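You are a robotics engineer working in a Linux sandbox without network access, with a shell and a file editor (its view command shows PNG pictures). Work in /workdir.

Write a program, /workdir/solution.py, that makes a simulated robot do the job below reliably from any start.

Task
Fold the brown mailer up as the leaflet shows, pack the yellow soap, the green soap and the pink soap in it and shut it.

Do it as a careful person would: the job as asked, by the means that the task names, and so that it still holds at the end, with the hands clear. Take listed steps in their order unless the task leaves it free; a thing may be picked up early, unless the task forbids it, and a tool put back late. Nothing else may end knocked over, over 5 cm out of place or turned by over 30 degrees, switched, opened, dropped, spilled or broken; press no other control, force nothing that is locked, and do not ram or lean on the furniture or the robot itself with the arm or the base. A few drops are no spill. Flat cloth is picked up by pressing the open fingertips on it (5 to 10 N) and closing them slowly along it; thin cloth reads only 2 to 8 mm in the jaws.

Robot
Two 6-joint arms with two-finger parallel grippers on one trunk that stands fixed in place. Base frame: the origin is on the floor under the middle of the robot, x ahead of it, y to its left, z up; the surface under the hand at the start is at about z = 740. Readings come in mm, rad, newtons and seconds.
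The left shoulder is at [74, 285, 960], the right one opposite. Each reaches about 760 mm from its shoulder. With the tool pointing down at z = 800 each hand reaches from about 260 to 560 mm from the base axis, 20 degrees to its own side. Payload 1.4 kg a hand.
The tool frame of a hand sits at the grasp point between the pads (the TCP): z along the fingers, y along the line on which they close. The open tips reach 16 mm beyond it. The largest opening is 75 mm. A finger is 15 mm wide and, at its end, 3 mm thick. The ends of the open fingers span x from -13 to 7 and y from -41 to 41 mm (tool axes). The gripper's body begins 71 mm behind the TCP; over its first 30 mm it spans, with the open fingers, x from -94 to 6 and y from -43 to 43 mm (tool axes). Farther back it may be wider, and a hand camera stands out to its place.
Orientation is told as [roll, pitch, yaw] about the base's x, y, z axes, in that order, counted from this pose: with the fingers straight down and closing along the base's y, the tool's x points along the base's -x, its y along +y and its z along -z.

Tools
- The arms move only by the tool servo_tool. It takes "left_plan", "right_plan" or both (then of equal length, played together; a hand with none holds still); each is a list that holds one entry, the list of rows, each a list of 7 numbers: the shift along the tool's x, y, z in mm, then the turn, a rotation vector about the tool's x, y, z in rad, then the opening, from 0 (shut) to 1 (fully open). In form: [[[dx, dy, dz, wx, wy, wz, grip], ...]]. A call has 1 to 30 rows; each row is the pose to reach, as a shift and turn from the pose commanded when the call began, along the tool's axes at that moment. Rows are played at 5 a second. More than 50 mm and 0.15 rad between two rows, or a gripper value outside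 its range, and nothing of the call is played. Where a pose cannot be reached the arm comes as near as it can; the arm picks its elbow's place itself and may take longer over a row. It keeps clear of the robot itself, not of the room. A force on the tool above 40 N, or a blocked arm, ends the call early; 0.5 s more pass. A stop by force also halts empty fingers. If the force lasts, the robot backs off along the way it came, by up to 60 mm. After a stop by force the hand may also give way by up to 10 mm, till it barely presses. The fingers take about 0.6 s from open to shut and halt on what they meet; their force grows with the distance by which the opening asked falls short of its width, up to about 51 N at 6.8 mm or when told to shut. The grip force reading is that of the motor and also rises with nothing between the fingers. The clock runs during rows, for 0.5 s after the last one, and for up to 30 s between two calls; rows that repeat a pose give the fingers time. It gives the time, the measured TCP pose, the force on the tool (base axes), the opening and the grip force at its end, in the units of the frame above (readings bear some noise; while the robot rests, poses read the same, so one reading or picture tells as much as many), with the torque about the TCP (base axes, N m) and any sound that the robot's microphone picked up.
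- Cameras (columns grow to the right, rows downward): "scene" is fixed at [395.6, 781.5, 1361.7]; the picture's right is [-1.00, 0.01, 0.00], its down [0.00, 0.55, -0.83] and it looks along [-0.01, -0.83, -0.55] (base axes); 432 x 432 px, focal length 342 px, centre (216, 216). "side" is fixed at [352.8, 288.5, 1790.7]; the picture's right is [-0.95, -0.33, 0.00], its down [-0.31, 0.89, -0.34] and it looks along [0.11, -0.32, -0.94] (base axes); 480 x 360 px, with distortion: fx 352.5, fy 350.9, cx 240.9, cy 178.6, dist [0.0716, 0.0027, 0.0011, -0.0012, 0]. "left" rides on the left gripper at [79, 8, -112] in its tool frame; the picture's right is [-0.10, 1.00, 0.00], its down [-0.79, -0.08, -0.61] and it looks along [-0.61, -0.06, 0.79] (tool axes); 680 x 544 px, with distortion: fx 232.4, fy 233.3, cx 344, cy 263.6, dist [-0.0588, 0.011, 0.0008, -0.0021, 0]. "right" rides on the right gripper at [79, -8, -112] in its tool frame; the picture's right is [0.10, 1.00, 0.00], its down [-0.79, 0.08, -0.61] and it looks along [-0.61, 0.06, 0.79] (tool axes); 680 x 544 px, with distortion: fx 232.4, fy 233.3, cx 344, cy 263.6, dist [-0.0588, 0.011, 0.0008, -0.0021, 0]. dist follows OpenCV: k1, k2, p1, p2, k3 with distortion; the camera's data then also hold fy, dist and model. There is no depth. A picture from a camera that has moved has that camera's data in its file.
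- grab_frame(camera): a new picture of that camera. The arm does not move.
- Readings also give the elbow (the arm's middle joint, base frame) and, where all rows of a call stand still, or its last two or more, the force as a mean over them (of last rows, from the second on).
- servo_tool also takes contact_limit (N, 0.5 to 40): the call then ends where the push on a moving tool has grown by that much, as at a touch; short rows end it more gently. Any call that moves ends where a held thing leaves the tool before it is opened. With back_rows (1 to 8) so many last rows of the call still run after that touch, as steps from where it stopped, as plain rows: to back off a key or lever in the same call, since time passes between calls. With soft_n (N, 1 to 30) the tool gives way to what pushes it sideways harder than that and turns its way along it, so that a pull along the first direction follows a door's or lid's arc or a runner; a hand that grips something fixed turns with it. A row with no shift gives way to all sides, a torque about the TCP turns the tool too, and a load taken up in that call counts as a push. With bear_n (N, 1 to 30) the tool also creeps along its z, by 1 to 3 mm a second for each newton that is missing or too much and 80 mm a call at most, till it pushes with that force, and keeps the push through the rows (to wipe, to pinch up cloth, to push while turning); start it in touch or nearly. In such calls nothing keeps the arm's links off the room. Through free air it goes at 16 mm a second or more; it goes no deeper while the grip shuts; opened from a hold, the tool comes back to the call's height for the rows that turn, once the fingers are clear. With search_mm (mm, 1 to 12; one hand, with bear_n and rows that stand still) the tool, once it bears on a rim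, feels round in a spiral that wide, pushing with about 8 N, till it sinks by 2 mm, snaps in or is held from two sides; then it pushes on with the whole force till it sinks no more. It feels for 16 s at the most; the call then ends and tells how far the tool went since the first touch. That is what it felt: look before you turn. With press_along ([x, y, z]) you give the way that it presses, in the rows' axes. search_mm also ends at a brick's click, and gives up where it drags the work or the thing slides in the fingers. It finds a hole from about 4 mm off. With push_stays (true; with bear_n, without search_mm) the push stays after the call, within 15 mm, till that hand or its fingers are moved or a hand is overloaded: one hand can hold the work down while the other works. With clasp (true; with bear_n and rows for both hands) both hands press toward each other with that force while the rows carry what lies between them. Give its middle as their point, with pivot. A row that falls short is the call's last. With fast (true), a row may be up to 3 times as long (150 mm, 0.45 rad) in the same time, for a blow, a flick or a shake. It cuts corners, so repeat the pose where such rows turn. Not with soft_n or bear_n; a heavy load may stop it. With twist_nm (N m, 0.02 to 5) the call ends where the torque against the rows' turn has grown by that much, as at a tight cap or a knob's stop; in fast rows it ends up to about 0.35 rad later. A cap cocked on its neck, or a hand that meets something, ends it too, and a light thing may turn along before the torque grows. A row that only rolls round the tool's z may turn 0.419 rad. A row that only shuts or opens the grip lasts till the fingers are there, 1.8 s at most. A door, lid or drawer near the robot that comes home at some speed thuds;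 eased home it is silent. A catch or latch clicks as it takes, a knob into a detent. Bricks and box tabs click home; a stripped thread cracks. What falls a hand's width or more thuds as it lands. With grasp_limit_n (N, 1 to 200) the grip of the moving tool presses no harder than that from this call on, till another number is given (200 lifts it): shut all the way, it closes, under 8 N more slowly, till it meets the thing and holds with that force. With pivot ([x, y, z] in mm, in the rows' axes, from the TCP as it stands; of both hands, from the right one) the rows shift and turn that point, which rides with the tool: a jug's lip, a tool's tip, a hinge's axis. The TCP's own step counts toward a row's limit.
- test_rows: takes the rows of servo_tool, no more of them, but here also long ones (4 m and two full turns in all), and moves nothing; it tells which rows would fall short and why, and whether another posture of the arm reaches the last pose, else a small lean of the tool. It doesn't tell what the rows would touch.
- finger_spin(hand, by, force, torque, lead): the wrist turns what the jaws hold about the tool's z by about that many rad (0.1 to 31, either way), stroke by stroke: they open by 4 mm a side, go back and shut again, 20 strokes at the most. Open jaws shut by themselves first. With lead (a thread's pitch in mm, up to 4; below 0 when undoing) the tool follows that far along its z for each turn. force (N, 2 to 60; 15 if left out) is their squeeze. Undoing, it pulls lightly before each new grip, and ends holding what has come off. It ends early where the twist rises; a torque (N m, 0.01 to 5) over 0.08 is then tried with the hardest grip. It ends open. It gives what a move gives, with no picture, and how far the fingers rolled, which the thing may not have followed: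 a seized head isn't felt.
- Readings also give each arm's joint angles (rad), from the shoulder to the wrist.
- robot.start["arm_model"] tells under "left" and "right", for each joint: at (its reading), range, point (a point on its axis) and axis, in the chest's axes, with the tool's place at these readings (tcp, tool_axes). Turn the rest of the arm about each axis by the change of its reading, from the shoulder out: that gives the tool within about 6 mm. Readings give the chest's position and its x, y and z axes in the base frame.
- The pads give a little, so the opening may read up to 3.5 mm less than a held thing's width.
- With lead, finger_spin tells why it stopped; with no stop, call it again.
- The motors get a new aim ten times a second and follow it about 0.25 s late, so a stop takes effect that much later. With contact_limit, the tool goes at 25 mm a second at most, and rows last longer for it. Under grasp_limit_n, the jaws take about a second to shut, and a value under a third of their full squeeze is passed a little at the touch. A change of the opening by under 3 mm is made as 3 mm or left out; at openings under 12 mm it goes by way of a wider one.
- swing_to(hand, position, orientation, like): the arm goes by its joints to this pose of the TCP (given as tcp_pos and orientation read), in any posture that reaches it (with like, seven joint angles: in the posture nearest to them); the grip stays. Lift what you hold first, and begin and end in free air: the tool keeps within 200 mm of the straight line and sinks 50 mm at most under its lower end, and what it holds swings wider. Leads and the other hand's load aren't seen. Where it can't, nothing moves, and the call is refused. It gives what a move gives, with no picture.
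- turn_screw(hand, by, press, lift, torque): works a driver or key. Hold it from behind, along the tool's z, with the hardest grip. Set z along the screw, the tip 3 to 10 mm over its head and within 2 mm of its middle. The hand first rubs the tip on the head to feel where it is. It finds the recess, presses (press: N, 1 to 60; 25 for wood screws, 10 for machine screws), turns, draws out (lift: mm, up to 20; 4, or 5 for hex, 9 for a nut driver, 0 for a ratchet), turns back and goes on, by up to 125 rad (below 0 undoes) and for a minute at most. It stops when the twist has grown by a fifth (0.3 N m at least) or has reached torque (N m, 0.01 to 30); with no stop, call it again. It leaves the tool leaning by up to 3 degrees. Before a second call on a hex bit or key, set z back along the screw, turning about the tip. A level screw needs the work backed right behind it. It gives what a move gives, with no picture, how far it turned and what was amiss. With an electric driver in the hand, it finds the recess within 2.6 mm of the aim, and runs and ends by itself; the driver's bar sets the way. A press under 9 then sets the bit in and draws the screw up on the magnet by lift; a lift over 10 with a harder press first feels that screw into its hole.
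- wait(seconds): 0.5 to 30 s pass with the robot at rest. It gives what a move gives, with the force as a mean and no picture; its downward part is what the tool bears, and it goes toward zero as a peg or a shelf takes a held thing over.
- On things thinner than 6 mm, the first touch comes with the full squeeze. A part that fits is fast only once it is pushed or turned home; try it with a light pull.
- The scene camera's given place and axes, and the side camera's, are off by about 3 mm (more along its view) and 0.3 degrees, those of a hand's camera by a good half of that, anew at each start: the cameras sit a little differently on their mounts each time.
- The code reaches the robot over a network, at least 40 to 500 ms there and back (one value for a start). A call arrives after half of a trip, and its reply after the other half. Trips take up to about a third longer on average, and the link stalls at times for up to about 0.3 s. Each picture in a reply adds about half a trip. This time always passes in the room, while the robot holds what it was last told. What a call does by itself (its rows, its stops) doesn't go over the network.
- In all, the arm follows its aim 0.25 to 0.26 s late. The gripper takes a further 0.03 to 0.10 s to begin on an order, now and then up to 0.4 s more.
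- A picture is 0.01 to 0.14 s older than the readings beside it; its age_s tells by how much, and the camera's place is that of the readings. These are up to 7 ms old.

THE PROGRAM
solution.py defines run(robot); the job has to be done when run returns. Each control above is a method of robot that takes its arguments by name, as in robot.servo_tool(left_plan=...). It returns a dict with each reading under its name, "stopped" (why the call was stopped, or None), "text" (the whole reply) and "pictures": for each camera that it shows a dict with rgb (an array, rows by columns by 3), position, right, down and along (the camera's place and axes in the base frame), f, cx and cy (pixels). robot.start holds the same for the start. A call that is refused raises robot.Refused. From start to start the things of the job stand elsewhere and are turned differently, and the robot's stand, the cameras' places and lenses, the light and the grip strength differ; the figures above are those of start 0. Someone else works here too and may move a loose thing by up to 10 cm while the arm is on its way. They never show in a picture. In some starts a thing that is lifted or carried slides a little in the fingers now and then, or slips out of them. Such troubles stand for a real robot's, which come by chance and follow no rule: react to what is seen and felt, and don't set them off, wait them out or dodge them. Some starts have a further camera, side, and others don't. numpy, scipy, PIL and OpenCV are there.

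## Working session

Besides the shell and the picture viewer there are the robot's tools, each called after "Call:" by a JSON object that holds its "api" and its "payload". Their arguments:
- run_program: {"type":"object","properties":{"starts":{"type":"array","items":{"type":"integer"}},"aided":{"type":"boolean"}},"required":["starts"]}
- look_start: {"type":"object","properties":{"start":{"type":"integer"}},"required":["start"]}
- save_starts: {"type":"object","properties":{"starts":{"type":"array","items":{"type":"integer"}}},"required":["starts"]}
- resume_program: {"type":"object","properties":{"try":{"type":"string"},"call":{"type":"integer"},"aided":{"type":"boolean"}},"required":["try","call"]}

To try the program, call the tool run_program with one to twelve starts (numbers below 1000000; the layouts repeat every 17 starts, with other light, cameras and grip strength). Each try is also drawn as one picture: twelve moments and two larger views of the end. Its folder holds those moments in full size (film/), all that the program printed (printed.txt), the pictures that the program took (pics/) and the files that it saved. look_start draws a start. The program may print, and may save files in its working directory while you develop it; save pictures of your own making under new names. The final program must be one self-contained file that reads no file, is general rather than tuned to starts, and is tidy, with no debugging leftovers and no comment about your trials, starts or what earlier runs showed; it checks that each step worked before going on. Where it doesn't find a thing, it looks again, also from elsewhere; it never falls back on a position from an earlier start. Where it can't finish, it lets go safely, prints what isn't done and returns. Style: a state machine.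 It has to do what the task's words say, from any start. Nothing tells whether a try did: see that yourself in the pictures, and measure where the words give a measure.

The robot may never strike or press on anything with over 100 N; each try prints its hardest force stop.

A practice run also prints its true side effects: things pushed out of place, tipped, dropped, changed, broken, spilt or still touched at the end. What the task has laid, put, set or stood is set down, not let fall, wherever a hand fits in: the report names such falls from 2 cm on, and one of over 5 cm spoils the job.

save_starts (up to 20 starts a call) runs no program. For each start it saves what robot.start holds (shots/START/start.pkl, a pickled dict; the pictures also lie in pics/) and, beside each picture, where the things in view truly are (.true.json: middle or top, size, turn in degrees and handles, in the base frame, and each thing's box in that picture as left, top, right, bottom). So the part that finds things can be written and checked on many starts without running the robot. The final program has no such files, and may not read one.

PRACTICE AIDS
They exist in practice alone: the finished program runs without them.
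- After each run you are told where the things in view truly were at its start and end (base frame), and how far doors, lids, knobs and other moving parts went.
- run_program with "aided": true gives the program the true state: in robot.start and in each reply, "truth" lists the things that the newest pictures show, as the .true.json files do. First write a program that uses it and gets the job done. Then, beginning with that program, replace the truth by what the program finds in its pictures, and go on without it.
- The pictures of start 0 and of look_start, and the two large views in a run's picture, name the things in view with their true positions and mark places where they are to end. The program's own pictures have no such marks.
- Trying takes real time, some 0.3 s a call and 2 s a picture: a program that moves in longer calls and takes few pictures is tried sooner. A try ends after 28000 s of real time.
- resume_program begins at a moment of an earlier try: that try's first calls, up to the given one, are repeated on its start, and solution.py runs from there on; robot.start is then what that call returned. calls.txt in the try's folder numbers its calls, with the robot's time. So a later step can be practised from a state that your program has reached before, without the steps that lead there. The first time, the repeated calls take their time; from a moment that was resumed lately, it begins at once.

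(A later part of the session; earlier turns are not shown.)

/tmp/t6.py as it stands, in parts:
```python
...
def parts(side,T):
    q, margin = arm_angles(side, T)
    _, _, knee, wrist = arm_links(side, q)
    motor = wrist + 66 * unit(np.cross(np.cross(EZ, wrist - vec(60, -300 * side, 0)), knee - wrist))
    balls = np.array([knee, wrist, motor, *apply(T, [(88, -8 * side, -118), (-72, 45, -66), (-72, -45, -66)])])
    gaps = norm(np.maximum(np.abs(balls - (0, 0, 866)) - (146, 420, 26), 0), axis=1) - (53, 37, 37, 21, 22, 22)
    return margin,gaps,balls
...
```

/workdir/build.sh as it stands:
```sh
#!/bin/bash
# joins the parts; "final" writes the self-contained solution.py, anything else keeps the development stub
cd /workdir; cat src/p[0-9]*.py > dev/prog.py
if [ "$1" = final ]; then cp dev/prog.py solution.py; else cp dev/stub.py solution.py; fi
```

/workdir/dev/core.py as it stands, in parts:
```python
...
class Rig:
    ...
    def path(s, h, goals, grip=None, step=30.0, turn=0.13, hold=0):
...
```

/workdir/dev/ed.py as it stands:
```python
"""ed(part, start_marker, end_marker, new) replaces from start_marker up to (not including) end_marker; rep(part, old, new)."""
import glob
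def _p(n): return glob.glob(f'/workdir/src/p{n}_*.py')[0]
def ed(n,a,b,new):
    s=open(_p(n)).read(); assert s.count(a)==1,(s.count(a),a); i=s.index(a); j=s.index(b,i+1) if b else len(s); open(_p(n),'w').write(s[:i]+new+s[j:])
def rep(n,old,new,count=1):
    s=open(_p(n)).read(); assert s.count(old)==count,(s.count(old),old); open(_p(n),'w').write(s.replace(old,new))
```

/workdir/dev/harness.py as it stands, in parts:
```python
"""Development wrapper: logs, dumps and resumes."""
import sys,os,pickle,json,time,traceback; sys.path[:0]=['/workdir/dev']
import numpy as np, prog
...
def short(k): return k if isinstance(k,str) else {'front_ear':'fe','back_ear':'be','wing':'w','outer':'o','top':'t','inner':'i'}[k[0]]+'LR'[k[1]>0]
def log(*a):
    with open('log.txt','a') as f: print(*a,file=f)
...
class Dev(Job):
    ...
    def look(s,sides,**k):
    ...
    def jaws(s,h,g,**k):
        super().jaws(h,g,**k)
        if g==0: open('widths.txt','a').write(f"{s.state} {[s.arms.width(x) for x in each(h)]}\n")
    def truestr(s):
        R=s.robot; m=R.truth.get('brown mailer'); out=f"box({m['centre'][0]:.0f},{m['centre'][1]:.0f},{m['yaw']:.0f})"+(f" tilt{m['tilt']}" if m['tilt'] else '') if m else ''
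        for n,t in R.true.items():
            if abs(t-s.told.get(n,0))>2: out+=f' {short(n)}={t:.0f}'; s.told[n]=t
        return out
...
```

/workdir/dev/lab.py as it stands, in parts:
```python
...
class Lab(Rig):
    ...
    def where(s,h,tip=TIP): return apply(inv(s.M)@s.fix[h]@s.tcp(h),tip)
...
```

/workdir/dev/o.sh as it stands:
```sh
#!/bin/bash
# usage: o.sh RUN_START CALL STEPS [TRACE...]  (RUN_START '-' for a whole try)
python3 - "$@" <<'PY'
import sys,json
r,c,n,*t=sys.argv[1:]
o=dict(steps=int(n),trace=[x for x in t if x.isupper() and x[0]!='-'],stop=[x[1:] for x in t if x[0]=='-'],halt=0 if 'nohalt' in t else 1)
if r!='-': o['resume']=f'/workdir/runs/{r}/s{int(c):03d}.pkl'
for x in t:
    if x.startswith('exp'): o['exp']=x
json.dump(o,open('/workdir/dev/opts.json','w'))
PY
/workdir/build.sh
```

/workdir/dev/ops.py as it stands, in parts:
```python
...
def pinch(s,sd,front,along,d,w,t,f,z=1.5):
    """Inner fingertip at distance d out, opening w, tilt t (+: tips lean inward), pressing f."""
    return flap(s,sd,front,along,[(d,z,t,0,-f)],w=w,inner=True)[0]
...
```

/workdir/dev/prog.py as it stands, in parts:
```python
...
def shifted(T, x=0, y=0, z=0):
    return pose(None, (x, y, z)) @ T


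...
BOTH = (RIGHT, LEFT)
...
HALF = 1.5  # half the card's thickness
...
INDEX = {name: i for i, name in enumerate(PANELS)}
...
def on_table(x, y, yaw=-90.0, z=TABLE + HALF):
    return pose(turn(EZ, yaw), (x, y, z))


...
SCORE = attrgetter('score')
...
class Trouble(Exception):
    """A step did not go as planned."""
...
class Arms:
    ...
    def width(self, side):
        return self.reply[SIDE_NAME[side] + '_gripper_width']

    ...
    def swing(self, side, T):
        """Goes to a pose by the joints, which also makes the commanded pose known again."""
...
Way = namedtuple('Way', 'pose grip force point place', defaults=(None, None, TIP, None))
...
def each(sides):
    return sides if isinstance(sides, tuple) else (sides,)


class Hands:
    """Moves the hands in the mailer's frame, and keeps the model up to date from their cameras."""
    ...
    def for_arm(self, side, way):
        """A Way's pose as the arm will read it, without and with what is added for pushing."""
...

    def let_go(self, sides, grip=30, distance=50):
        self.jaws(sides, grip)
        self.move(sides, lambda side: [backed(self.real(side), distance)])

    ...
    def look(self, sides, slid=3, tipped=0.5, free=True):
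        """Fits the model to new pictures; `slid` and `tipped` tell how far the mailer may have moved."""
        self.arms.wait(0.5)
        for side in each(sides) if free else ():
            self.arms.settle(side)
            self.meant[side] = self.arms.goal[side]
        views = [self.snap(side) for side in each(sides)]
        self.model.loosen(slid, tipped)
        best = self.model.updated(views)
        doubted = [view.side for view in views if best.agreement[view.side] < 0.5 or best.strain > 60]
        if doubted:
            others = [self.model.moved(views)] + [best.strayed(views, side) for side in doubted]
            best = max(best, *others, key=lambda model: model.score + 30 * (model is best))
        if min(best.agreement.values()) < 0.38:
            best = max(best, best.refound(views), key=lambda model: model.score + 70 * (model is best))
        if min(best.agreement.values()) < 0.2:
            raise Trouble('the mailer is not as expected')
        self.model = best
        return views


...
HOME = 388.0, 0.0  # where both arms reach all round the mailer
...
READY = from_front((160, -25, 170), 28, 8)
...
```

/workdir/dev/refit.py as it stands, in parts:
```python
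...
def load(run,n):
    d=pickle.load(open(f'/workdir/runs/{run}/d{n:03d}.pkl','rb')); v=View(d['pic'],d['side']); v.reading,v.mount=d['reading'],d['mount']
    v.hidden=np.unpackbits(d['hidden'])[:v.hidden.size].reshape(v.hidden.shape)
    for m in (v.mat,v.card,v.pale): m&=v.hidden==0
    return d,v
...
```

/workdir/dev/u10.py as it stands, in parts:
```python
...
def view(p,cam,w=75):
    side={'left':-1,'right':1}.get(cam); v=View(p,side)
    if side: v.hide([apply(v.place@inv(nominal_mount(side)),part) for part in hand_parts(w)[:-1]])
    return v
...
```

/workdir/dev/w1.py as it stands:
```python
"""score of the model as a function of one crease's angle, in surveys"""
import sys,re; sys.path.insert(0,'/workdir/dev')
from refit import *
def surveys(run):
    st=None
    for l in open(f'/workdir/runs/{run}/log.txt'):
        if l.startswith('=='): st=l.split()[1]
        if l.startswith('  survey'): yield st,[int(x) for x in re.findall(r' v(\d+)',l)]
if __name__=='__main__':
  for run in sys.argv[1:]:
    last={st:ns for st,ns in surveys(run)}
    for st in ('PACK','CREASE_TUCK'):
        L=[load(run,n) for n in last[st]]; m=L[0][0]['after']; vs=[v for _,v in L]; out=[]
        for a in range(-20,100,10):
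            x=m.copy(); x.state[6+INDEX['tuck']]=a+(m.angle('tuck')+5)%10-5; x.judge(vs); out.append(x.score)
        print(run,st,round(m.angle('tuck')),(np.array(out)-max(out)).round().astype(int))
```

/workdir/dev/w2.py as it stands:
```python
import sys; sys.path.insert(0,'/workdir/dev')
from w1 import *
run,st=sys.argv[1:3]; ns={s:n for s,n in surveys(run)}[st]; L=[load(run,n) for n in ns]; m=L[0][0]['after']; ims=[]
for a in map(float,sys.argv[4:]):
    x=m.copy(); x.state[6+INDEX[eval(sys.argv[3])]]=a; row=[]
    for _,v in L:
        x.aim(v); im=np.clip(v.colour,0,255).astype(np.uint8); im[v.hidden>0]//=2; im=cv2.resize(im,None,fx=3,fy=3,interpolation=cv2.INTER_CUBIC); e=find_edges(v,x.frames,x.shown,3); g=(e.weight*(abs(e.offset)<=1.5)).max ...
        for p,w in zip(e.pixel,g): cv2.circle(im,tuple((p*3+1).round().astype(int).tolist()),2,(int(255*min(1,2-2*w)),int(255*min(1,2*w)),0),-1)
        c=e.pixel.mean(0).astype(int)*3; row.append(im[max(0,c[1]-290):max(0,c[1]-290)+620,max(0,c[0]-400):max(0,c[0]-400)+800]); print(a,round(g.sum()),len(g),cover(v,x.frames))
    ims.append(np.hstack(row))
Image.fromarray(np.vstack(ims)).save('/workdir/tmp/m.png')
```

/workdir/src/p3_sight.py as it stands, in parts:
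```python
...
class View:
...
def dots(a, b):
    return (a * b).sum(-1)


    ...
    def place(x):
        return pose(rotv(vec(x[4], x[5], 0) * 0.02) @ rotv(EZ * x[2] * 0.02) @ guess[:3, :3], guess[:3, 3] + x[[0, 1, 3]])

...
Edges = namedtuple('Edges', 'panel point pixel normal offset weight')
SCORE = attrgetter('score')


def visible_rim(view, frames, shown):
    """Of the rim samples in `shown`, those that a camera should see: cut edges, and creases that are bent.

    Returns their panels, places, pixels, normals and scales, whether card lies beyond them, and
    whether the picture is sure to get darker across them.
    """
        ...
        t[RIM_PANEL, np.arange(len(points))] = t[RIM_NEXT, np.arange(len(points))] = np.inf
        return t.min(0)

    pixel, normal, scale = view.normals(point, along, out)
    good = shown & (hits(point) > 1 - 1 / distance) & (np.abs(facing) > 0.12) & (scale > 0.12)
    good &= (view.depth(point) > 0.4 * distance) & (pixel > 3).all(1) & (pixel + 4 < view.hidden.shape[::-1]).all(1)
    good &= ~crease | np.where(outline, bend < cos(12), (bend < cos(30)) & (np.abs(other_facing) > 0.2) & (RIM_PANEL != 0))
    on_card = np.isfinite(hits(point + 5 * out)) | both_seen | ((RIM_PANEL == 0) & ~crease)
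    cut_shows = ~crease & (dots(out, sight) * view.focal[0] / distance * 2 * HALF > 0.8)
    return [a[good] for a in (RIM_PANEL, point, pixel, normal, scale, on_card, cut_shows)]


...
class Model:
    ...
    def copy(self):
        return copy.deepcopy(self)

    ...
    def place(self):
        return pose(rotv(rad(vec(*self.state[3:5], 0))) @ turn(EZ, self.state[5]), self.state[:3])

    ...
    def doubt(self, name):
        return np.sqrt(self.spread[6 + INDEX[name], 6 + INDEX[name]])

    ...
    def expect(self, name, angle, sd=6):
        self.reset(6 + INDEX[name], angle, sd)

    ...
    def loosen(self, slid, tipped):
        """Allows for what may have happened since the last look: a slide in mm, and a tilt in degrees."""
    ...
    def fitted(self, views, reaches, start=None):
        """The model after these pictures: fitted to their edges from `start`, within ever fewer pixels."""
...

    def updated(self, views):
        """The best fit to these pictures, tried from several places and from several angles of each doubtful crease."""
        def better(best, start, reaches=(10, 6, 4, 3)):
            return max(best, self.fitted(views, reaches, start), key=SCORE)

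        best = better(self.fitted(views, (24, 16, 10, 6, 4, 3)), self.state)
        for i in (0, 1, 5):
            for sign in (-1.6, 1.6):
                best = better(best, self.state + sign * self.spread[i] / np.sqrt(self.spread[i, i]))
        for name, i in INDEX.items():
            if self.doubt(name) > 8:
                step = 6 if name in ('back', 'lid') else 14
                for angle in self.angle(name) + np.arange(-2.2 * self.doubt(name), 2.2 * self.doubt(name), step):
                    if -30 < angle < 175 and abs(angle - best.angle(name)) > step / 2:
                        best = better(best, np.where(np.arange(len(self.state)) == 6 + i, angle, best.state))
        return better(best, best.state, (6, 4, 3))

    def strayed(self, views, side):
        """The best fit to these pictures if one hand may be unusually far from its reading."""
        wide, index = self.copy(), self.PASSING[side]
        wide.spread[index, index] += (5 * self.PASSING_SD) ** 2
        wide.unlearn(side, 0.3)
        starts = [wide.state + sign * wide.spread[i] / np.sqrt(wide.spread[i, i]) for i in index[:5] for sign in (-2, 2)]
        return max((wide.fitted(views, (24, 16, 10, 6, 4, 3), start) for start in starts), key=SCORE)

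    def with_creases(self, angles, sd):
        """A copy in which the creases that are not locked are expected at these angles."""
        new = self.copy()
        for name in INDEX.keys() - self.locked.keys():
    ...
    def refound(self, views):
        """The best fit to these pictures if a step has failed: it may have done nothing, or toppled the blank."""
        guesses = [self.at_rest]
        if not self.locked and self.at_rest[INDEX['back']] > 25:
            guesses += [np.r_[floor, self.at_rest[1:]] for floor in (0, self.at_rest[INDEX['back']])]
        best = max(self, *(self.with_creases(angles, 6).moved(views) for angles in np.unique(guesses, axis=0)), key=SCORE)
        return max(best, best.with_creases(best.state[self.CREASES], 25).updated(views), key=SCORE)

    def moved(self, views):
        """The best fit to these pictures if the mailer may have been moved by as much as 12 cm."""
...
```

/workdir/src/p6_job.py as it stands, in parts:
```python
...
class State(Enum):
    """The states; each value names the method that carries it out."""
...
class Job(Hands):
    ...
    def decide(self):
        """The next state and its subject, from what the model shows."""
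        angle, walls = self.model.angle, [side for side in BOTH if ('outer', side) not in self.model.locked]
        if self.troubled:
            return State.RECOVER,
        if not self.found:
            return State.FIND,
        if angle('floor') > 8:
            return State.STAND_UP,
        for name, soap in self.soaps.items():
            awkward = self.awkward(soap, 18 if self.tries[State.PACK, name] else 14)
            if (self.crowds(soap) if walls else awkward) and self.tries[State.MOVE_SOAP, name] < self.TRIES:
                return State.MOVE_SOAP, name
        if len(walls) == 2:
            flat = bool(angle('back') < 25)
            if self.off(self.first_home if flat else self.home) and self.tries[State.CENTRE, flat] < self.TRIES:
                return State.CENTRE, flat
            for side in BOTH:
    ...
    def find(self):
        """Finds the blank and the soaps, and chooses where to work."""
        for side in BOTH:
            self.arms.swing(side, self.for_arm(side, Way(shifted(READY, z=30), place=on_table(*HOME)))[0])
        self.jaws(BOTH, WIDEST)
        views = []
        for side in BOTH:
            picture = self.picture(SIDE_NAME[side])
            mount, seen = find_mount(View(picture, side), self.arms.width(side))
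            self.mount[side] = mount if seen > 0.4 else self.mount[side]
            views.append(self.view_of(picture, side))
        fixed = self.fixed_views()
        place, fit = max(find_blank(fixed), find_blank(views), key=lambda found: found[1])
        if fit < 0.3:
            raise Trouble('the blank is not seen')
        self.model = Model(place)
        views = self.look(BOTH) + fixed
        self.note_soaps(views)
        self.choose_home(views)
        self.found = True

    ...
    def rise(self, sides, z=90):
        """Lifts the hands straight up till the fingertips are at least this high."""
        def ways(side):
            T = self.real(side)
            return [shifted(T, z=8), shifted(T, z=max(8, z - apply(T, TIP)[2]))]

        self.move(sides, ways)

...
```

```bash
cd /workdir; cat > /tmp/e.py <<'E'
import sys; sys.path.insert(0,'/workdir/dev')
from ed import *
ed(3,"    def updated(self, views):","    def strayed(",'''    def updated(self, views):
        """The best fit to these pictures, tried from several places and from several angles of each doubtful crease."""
        def tried(start, prior=self):
            return prior.fitted(views, (10, 6, 4, 3), start)

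        def bent(model, name, angle):
            return np.where(np.arange(len(model.state)) == 6 + INDEX[name], angle, model.state)

        best = likeliest(self.fitted(views, (24, 16, 10, 6, 4, 3)), map(tried, [self.state, *self.around((0, 1, 5), 1.6)]))
        doubtful = [name for name in INDEX if self.doubt(name) > 8]
        for name in doubtful:
            step = 6 if name in ('back', 'lid') else 14
            for angle in self.angle(name) + np.arange(-2.2 * self.doubt(name), 2.2 * self.doubt(name), step):
                if -30 < angle < 175 and abs(angle - best.angle(name)) > step / 2:
                    best = likeliest(best, [tried(bent(best, name, angle))])
        best = likeliest(best, [tried(best.state)])
        for name in doubtful:  # a crease may have stayed as it was
            unmoved, angle = self.copy(), self.at_rest[INDEX[name]]
            unmoved.expect(name, angle)
            if abs(angle - best.angle(name)) > 20:
                best = likeliest(best, [tried(bent(best, name, angle), unmoved)], 8)
        return best

    def around(self, index, times):
        """The states that lie so many standard deviations to either side, in each of these parts."""
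        return [self.state + k * self.spread[i] / np.sqrt(self.spread[i, i]) for i in index for k in (-times, times)]

''')
rep(3,'''        starts = [wide.state + sign * wide.spread[i] / np.sqrt(wide.spread[i, i]) for i in index[:5] for sign in (-2, 2)]
        return max((wide.fitted(views, (24, 16, 10, 6, 4, 3), start) for start in starts), key=SCORE)
''','''        return max((wide.fitted(views, (24, 16, 10, 6, 4, 3), start) for start in wide.around(index[:5], 2)), key=SCORE)
''')
rep(3,'''SCORE = attrgetter('score')

''','''SCORE = attrgetter('score')


def likeliest(favourite, others, lead=0):
    """The best-scored of these models; another has to beat the favourite by more than `lead`."""
    return max(favourite, *others, key=lambda model: model.score + lead * (model is favourite))

''')
rep(4,'''            others = [self.model.moved(views)] + [best.strayed(views, side) for side in doubted]
            best = max(best, *others, key=lambda model: model.score + 30 * (model is best))
''','''            best = likeliest(best, [self.model.moved(views), *(best.strayed(views, side) for side in doubted)], 30)
''')
rep(4,"best = max(best, best.refound(views), key=lambda model: model.score + 70 * (model is best))","best = likeliest(best, [best.refound(views)], 70)")
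rep(4,'''    def let_go(self''','''    def pinch(self, sides):
        """Shuts the fingers on card."""
        self.jaws(sides, 0)
        if min(map(self.arms.width, each(sides))) < 0.8:
            raise Trouble('the fingers missed the card')

    def let_go(self''')
import re
p='/workdir/src/p6_job.py'; s=open(p).read(); s,n=re.subn(r'self\.jaws\((-?side|BOTH), 0\)',r'self.pinch(\1)',s); print(n); open(p,'w').write(s)
rep(6,'''        if self.troubled:
            return State.RECOVER,
        if not self.found:
            return State.FIND,
''','''        if not self.found:
            return State.FIND,
        if self.troubled:
            return State.RECOVER,
''')
rep(6,'''        """Finds the blank and the soaps, and chooses where to work."""
        for side in BOTH:
            self.arms.swing(side, self.for_arm(side, Way(shifted(READY, z=30), place=on_table(*HOME)))[0])
''','''        """Finds the blank and the soaps, and chooses where to work. Each try looks from another place."""
        lookout = shifted(READY, *((0, 0, 30), (50, -40, 50), (-20, 40, 40), (70, 30, 20))[self.tries[State.FIND, ] - 1])
        for side in BOTH:
            self.arms.swing(side, self.for_arm(side, Way(lookout, place=on_table(*HOME)))[0])
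''')
E
python3 /tmp/e.py
python3 - <<'E'
p='/workdir/dev/harness.py'; s=open(p).read()
s=s.replace("    def truestr(s):","    def rise(s,h,*a):\n        if s.state in('BACK_EAR','PRESS_HOME'): open('widths.txt','a').write(f'EMPTY {min(s.arms.width(x) for x in each(h))}\\n')\n        super().rise(h,*a)\n    def truestr(s):")
open(p,'w').write(s)
E
dev/o.sh - 0 34 nohalt
cat > dev/w4.py <<'E'
"""refits every look of some runs with the current code and lists where it differs from the truth"""
import sys,re; sys.path.insert(0,'/workdir/dev')
from refit import *
from multiprocessing import Pool
def one(run):
    out=[]; E=[]
    for l in open(f'/workdir/runs/{run}/log.txt'):
        if not re.match(r'  \w+ +v\d+',l): continue
        ns=[int(x) for x in re.findall(r' v(\d+)',l)]; L=[load(run,n) for n in ns]; d=L[0][0]; h=Hands.__new__(Hands); h.model=d['before'].copy(); vs={v.side:v for _,v in L}
        class A: wait=staticmethod(lambda t:None)
        h.arms=A; h.snap=vs.get
        try: h.look(tuple(vs),**{**d['k'],'free':False})
        except Trouble as e: out.append(f'v{ns[0]} {e}'); continue
        m,o=h.model,d['after']
        for n,t in d['true'].items():
            if n not in m.locked:
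                E.append((abs(o.angle(n)-t),abs(m.angle(n)-t)))
                if abs(E[-1][0]-E[-1][1])>6: out.append(f'v{ns[0]} {short(n)}={t:.0f} old{o.angle(n):.0f} new{m.angle(n):.0f}')
    return run,np.mean(E,0).round(3).tolist(),out
if __name__=='__main__':
    for r in Pool(2).map(one,sys.argv[1:]): print(*r)
E
export OMP_NUM_THREADS=1 OPENBLAS_NUM_THREADS=1; time python3 dev/w4.py 118_start1003 118_start1005 116_start8 116_start12 116_start16 118_start1008
```

```text
7
118_start1003 [1.043, 1.035] []
118_start1005 [1.159, 1.267] ['v27 beL=72 old59 new65', 'v44 feR=92 old88 new-3', 'v97 tuck=129 old109 new128']
116_start8 [1.142, 1.209] ['v91 tuck=129 old128 new108']
116_start12 [0.973, 0.955] []
116_start16 [0.953, 0.939] []
118_start1008 [1.031, 1.034] []
real	2m9.862s
user	4m10.741s
sys	0m0.764s
```

```bash
cd /workdir; grep -n " v44 " runs/118_start1005/log.txt | cut -c1-200; sed -i 's/ns={s:n for s,n in surveys(run)}\[st\]/ns=[int(st),int(st)+1] if st.isdigit() else {s:n for s,n in surveys(run)}[st]/' dev/w2.py; python3 dev/w2.py 118_start1005 44 "('front_ear',1)" 89 -3
```

```text
35:  survey  v44 R[161 -24 170] lag1 jump2 v45 L[160 -30 170] lag1 jump1 ag61/67 st4 box(393,15,-91) feL=-15 beL=90 feR=92~88 beR=90
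89.0 340 545 (np.int64(1950), np.int64(3))
89.0 394 565 (np.int64(2043), np.int64(3))
-3.0 349 535 (np.int64(1950), np.int64(3))
-3.0 386 553 (np.int64(2043), np.int64(3))
```

View /workdir/tmp/m.png

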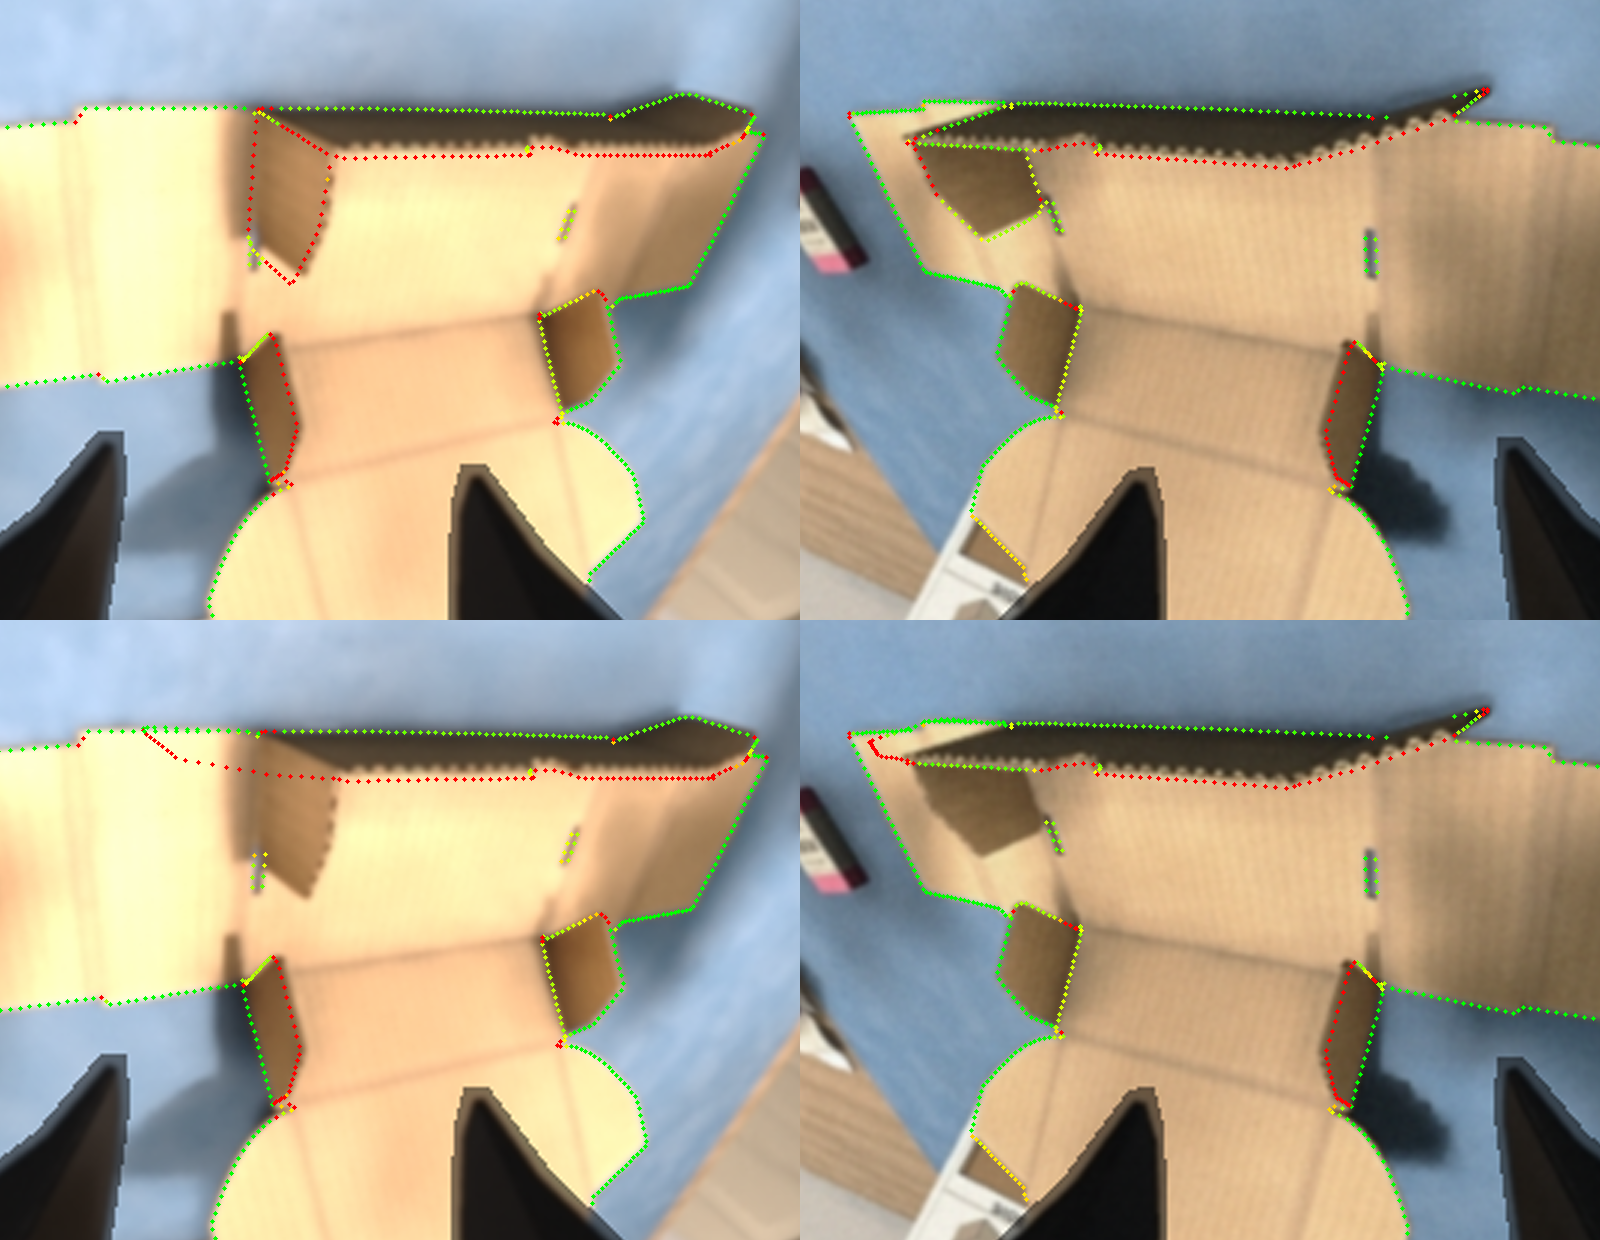

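```bash
cd /workdir; cp src/p3_sight.py tmp/p3_a.py; cat > dev/w5.py <<'E'
"""quick: plain refit of each look from the logged result; mean and large errors of the creases, agreement"""
import sys,re; sys.path.insert(0,'/workdir/dev')
from refit import *
from multiprocessing import Pool
from collections import defaultdict
def one(run):
    E=[]; A=[]
    for l in open(f'/workdir/runs/{run}/log.txt'):
        if not re.match(r'  \w+ +v\d+',l): continue
        ns=[int(x) for x in re.findall(r' v(\d+)',l)]; L=[load(run,n) for n in ns]; d=L[0][0]; m=d['before'].copy(); m.loosen(d['k'].get('slid',3),d['k'].get('tipped',.5))
        for n,t in d['true'].items():
            if n not in m.locked and abs(t)>3: m.expect(n,t,8)
        st=d['after'].state.copy()
        for n,t in d['true'].items():
            if n not in m.locked: st[6+INDEX[n]]=t
        m=m.fitted([v for _,v in L],(10,6,4,3,3),st); A.append((min(m.agreement.values()),m.strain))
        E+=[(short(n).rstrip('LR'),m.angle(n)-t) for n,t in d['true'].items() if n not in m.locked and abs(t)>3 and m.doubt(n)<4]
    return E,A
if __name__=='__main__':
    R=defaultdict(list); AA=[]
    for E,A in Pool(2).map(one,sys.argv[1:]):
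        AA+=A
        for n,e in E: R[n].append(e)
    print('ag',np.percentile(np.array(AA)[:,0]*100,(0,5,50)),'strain',np.mean(AA,0)[1].round(2),*[f'{n}:{len(e)} {np.mean(e):.1f}±{np.std(e):.1f}' for n,e in R.items()])
E
export OMP_NUM_THREADS=1 OPENBLAS_NUM_THREADS=1; RUNS="118_start1003 118_start1005 116_start8 116_start12 116_start16 118_start1008 118_start1007 116_start5"; time python3 dev/w5.py $RUNS
cat > /tmp/e.py <<'E'
import sys; sys.path.insert(0,'/workdir/dev')
from ed import *
rep(3,"    cut_shows = ~crease & (dots(out, sight) * view.focal[0] / distance * 2 * HALF > 0.8)\n","    cut_shows = ~crease & (dots(out, sight) * view.focal[0] / distance * 2 * HALF > 0.8) & (face[:, 2] > out[:, 2])\n")
E
python3 /tmp/e.py; ./build.sh; python3 dev/w5.py $RUNS; python3 dev/w3.py 118_start1003 118_start1005 116_start8 116_start12
```

```text
ag [52.9 59.6 70.1] strain 3.29 be:265 -1.2±1.4 back:96 0.5±0.4 front:72 -0.6±1.2 fe:151 -0.4±2.5 o:32 0.3±0.3 t:8 1.2±1.9 w:156 0.5±2.1 tuck:57 -0.3±1.8 lid:87 0.1±0.6
ag [53.9 62.5 72.6] strain 3.14 be:265 -0.3±1.4 back:96 0.5±0.4 front:72 -0.4±1.1 fe:157 -0.2±2.4 o:32 0.2±0.4 t:11 1.5±1.4 w:156 0.0±1.8 tuck:57 -0.3±1.9 lid:87 0.0±0.6
FIND fe:12(0>30) i:9(0>30)
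BACK_EAR
BACK_WALL tuck:5(-2>100)
FRONT_WALL tuck:7(-2>110)
FRONT_EAR tuck:6(-3>110)
SIDE_WALL0
SIDE_WALL1 tuck:13(5>70)
PACK tuck:14(6>70)
CREASE_WINGS
CREASE_TUCK tuck:8(63>110)
WINGS_IN w:5(88>110)
TUCK_IN w:-2(87>110)
PRESS_HOME w:-3(92>120)
RECOVER tuck:6(6>70)
real	0m19.491s
user	0m36.500s
sys	0m0.734s
```

```bash
cd /workdir; export OMP_NUM_THREADS=1 OPENBLAS_NUM_THREADS=1; python3 dev/w4.py 118_start1004 118_start1005 116_start8 116_start11; dev/o.sh - 0 34 nohalt
```

```text
118_start1004 [0.95, 0.91] []
118_start1005 [1.159, 1.022] ['v27 beL=72 old59 new65', 'v97 tuck=129 old109 new128']
116_start8 [1.142, 1.125] ['v90 tuck=119 old114 new108']
116_start11 [1.033, 0.979] []
```

Call:
{"api": "run_program", "payload": {"starts": [1009,1010,1011,1012,1013,1014,1015,1016,1017,1018,1019], "aided": true}}

```text
start 1009: the program ran to its end; ended at 1038 s after 592 calls; force stops 0; side effects: none; picture: runs/119_start1009/film.png
truly, at the start (base frame, mm): brown mailer middle [323.0, 9.0, 741.0], turned -113.0 degrees; yellow soap middle [280.0, 376.0, 748.0], turned -111.0 degrees; brown mailer inside top [326.0, 8.0, 743.0], turned -113.0 degrees; green soap middle [330.0, -333.0, 748.0], turned -97.0 degrees; pink soap middle [418.0, -302.0, 748.0], turned -96.0 degrees; brown mailer right back ear middle [353.0, -131.0, 741.0], turned to 0.0 degrees (shut 90.0, open 0.0); brown mailer right lid wing middle [432.0, -155.0, 741.0], turned to 0.0 degrees (shut 90.0, open 0.0); brown mailer right wall top middle [260.0, -143.0, 741.0], turned to -0.0 degrees (shut 90.0, open 0.0); brown mailer right outer wall middle [273.0, -111.0, 741.0], turned to -0.0 degrees (shut 90.0, open 0.0); brown mailer right inner wall middle [247.0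, -174.0, 741.0], turned to -0.0 degrees (shut 90.0, open 0.0); brown mailer back wall middle [400.0, -23.0, 741.0], turned to -0.0 degrees (shut 90.0, open 0.0); brown mailer lid middle [475.0, -54.0, 741.0], turned to -0.0 degrees (shut 90.0, open 0.0); brown mailer front wall middle [246.0, 41.0, 741.0], turned to 0.0 degrees (shut 90.0, open 0.0); brown mailer left front ear middle [293.0, 149.0, 741.0], turned to -0.0 degrees (shut 90.0, open 0.0); brown mailer right front ear middle [202.0, -68.0, 741.0], turned to -0.0 degrees (shut 90.0, open 0.0); brown mailer tuck flap middle [547.0, -84.0, 741.0], turned to -0.0 degrees (shut 90.0, open 0.0)
truly, at the end (base frame, mm): brown mailer middle [386.0, 5.0, 741.0], turned -87.0 degrees; yellow soap middle [400.0, 64.0, 751.0], turned -87.0 degrees; green soap middle [406.0, -52.0, 751.0], turned -86.0 degrees; pink soap middle [404.0, 5.0, 751.0], turned -87.0 degrees; brown mailer left wall top middle [381.0, 100.0, 805.0], turned to 86.0 degrees (shut 90.0, open 0.0); brown mailer right wall top middle [391.0, -90.0, 805.0], turned to 79.7 degrees (shut 90.0, open 0.0); brown mailer left lid wing middle [383.0, 93.0, 779.0], turned to 89.0 degrees (shut 90.0, open 0.0); brown mailer left outer wall middle [380.0, 104.0, 773.0], turned to 89.6 degrees (shut 90.0, open 0.0); brown mailer left inner wall middle [381.0, 97.0, 774.0], turned to 93.4 degrees (shut 90.0, open 0.0); brown mailer right lid wing middle [393.0, -82.0, 779.0], turned to 89.1 degrees (shut 90.0, open 0.0); brown mailer right outer wall middle [392.0, -93.0, 773.0], turned to 89.6 degrees (shut 90.0, open 0.0); brown mailer right inner wall middle [391.0, -86.0, 775.0], turned to 99.6 degrees (shut 90.0, open 0.0); brown mailer lid middle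 [386.0, 5.0, 802.0], turned to 91.5 degrees (shut 90.0, open 0.0); brown mailer front wall middle [334.0, 2.0, 773.0], turned to 89.2 degrees (shut 90.0, open 0.0); brown mailer tuck flap middle [337.0, 2.0, 772.0], turned to 88.1 degrees (shut 90.0, open 0.0); brown mailer back wall middle [437.0, 8.0, 773.0], turned to 91.2 degrees (shut 90.0, open 0.0)
truly, parts that move: brown mailer right back ear turns from 90 (shut) to 0 (open) degrees: 0 at the start, 0 to 157.7 on the way, 89.5 at the end; brown mailer right lid wing turns from 90 (shut) to 0 (open) degrees: 0 at the start, -1.5 to 119.2 on the way, 89.1 at the end; brown mailer right wall top turns from 90 (shut) to 0 (open) degrees: -0 at the start, -0 to 81.6 on the way, 79.7 at the end; brown mailer right outer wall turns from 90 (shut) to 0 (open) degrees: -0 at the start, -0 to 90.7 on the way, 89.6 at the end; brown mailer right inner wall turns from 90 (shut) to 0 (open) degrees: -0 at the start, -0 to 109.8 on the way, 99.6 at the end; brown mailer back wall turns from 90 (shut) to 0 (open) degrees: -0 at the start, -0 to 92.8 on the way, 91.2 at the end; brown mailer lid turns from 90 (shut) to 0 (open) degrees: -0 at the start, -4.3 to 91.5 on the way, 91.5 at the end; brown mailer front wall turns from 90 (shut) to 0 (open) degrees: 0 at the start, 0 to 143.3 on the way, 89.2 at the end
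Trouble in SIDE_WALL: the tabs did not click
Trouble in PACK: the yellow soap lies elsewhere now
Trouble in PACK: stopped in row 7 (right hand): the held thing left the tool; the commanded pose is now the measured one
Trouble in PACK: the green soap is not where it was
The mailer is folded, packed and shut.

start 1010: the program ran to its end; ended at 803 s after 453 calls; force stops 0; side effects: none; picture: runs/119_start1010/film.png
truly, at the start (base frame, mm): brown mailer middle [463.0, 63.0, 741.0], turned -137.0 degrees; yellow soap middle [442.0, 397.0, 748.0], turned -126.0 degrees; brown mailer inside top [466.0, 60.0, 743.0], turned -137.0 degrees; green soap middle [432.0, -247.0, 748.0], turned -78.0 degrees; pink soap middle [572.0, -284.0, 748.0], turned -69.0 degrees; brown mailer right inner wall middle [318.0, -73.0, 741.0], turned to -0.0 degrees (shut 90.0, open 0.0); brown mailer right wall top middle [343.0, -50.0, 741.0], turned to -0.0 degrees (shut 90.0, open 0.0); brown mailer front wall middle [407.0, 123.0, 741.0], turned to 0.0 degrees (shut 90.0, open 0.0); brown mailer right front ear middle [322.0, 42.0, 741.0], turned to -0.0 degrees (shut 90.0, open 0.0); brown mailer right outer wall middle [368.0, -26.0, 741.0], turned to -0.0 degrees (shut 90.0, open 0.0); brown mailer right back ear middle [433.0, -77.0, 741.0], turned to 0.0 degrees (shut 90.0, open 0.0); brown mailer right lid wing middle [496.0, -132.0, 741.0], turned to 0.0 degrees (shut 90.0, open 0.0); brown mailer left front ear middle [493.0, 203.0, 741.0], turned to -0.0 degrees (shut 90.0, open 0.0); brown mailer back wall middle [520.0, 2.0, 741.0], turned to -0.0 degrees (shut 90.0, open 0.0); brown mailer lid middle [576.0, -57.0, 741.0], turned to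 -0.0 degrees (shut 90.0, open 0.0); brown mailer left outer wall middle [558.0, 152.0, 741.0], turned to -0.0 degrees (shut 90.0, open 0.0)
truly, at the end (base frame, mm): brown mailer middle [408.0, 59.0, 741.0], turned -97.0 degrees; yellow soap middle [430.0, 113.0, 751.0], turned -96.0 degrees; brown mailer inside top [412.0, 59.0, 743.0], turned -97.0 degrees; green soap middle [417.0, 1.0, 751.0], turned -97.0 degrees; pink soap middle [424.0, 54.0, 751.0], turned -96.0 degrees; brown mailer left lid wing middle [439.0, 151.0, 848.0], turned to 69.4 degrees (shut 90.0, open 0.0); brown mailer tuck flap middle [411.0, 59.0, 910.0], turned to 60.4 degrees (shut 90.0, open 0.0); brown mailer left wall top middle [419.0, 154.0, 805.0], turned to 81.6 degrees (shut 90.0, open 0.0); brown mailer right lid wing middle [416.0, -38.0, 848.0], turned to 66.9 degrees (shut 90.0, open 0.0); brown mailer left front ear middle [390.0, 157.0, 772.0], turned to 89.5 degrees (shut 90.0, open 0.0); brown mailer left inner wall middle [419.0, 150.0, 775.0], turned to 97.7 degrees (shut 90.0, open 0.0); brown mailer left outer wall middle [420.0, 157.0, 773.0], turned to 89.6 degrees (shut 90.0, open 0.0); brown mailer right wall top middle [396.0, -35.0, 805.0], turned to 80.2 degrees (shut 90.0, open 0.0); brown mailer lid middle [448.0, 54.0, 853.0], turned to 13.0 degrees (shut 90.0, open 0.0); brown mailer left back ear middle [448.0, 150.0, 772.0], turned to 89.5 degrees (shut 90.0, open 0.0); brown mailer front wall middle [356.0, 66.0, 773.0], turned to 89.5 degrees (shut 90.0, open 0.0)
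truly, parts that move: brown mailer right inner wall turns from 90 (shut) to 0 (open) degrees: -0 at the start, -0 to 109.8 on the way, 99 at the end; brown mailer right wall top turns from 90 (shut) to 0 (open) degrees: -0 at the start, -0 to 81.1 on the way, 80.2 at the end; brown mailer front wall turns from 90 (shut) to 0 (open) degrees: 0 at the start, 0 to 150.7 on the way, 89.5 at the end; brown mailer right front ear turns from 90 (shut) to 0 (open) degrees: -0 at the start, -43.3 to 155.9 on the way, 89.5 at the end; brown mailer right outer wall turns from 90 (shut) to 0 (open) degrees: -0 at the start, -0 to 90.4 on the way, 89.6 at the end; brown mailer right back ear turns from 90 (shut) to 0 (open) degrees: 0 at the start, 0 to 158.9 on the way, 89.5 at the end; brown mailer right lid wing turns from 90 (shut) to 0 (open) degrees: 0 at the start, -0.9 to 120.3 on the way, 66.9 at the end; brown mailer left front ear turns from 90 (shut) to 0 (open) degrees: -0 at the start, -43.3 to 159 on the way, 89.5 at the end
Trouble in TUCK_IN: the mailer is not as expected
Trouble in TUCK_IN: the mailer is not as expected
Trouble in TUCK_IN: the mailer is not as expected
Trouble in TUCK_IN: the mailer is not as expected
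Not done: shutting the lid.

start 1011: the program ran to its end; ended at 675 s after 436 calls; force stops 0; side effects: none; picture: runs/119_start1011/film.png
truly, at the start (base frame, mm): brown mailer middle [333.0, 6.0, 741.0], turned -102.0 degrees; yellow soap middle [281.0, 279.0, 748.0], turned -118.0 degrees; brown mailer inside top [337.0, 5.0, 743.0], turned -102.0 degrees; green soap middle [352.0, -381.0, 748.0], turned -89.0 degrees; pink soap middle [444.0, -380.0, 748.0], turned -90.0 degrees; brown mailer front wall middle [253.0, 23.0, 741.0], turned to 0.0 degrees (shut 90.0, open 0.0); brown mailer left front ear middle [278.0, 138.0, 741.0], turned to -0.0 degrees (shut 90.0, open 0.0); brown mailer right front ear middle [229.0, -92.0, 741.0], turned to -0.0 degrees (shut 90.0, open 0.0); brown mailer left outer wall middle [361.0, 133.0, 741.0], turned to -0.0 degrees (shut 90.0, open 0.0); brown mailer back wall middle [415.0, -12.0, 741.0], turned to -0.0 degrees (shut 90.0, open 0.0); brown mailer right outer wall middle [306.0, -121.0, 741.0], turned to -0.0 degrees (shut 90.0, open 0.0); brown mailer left wall top middle [368.0, 167.0, 741.0], turned to -0.0 degrees (shut 90.0, open 0.0); brown mailer left back ear middle [438.0, 103.0, 741.0], turned to 0.0 degrees (shut 90.0, open 0.0); brown mailer right wall top middle [299.0, -155.0, 741.0], turned to -0.0 degrees (shut 90.0, open 0.0); brown mailer right back ear middle [388.0, -126.0, 741.0], turned to 0.0 degrees (shut 90.0, open 0.0); brown mailer left inner wall middle [375.0, 200.0, 741.0], turned to -0.0 degrees (shut 90.0, open 0.0)
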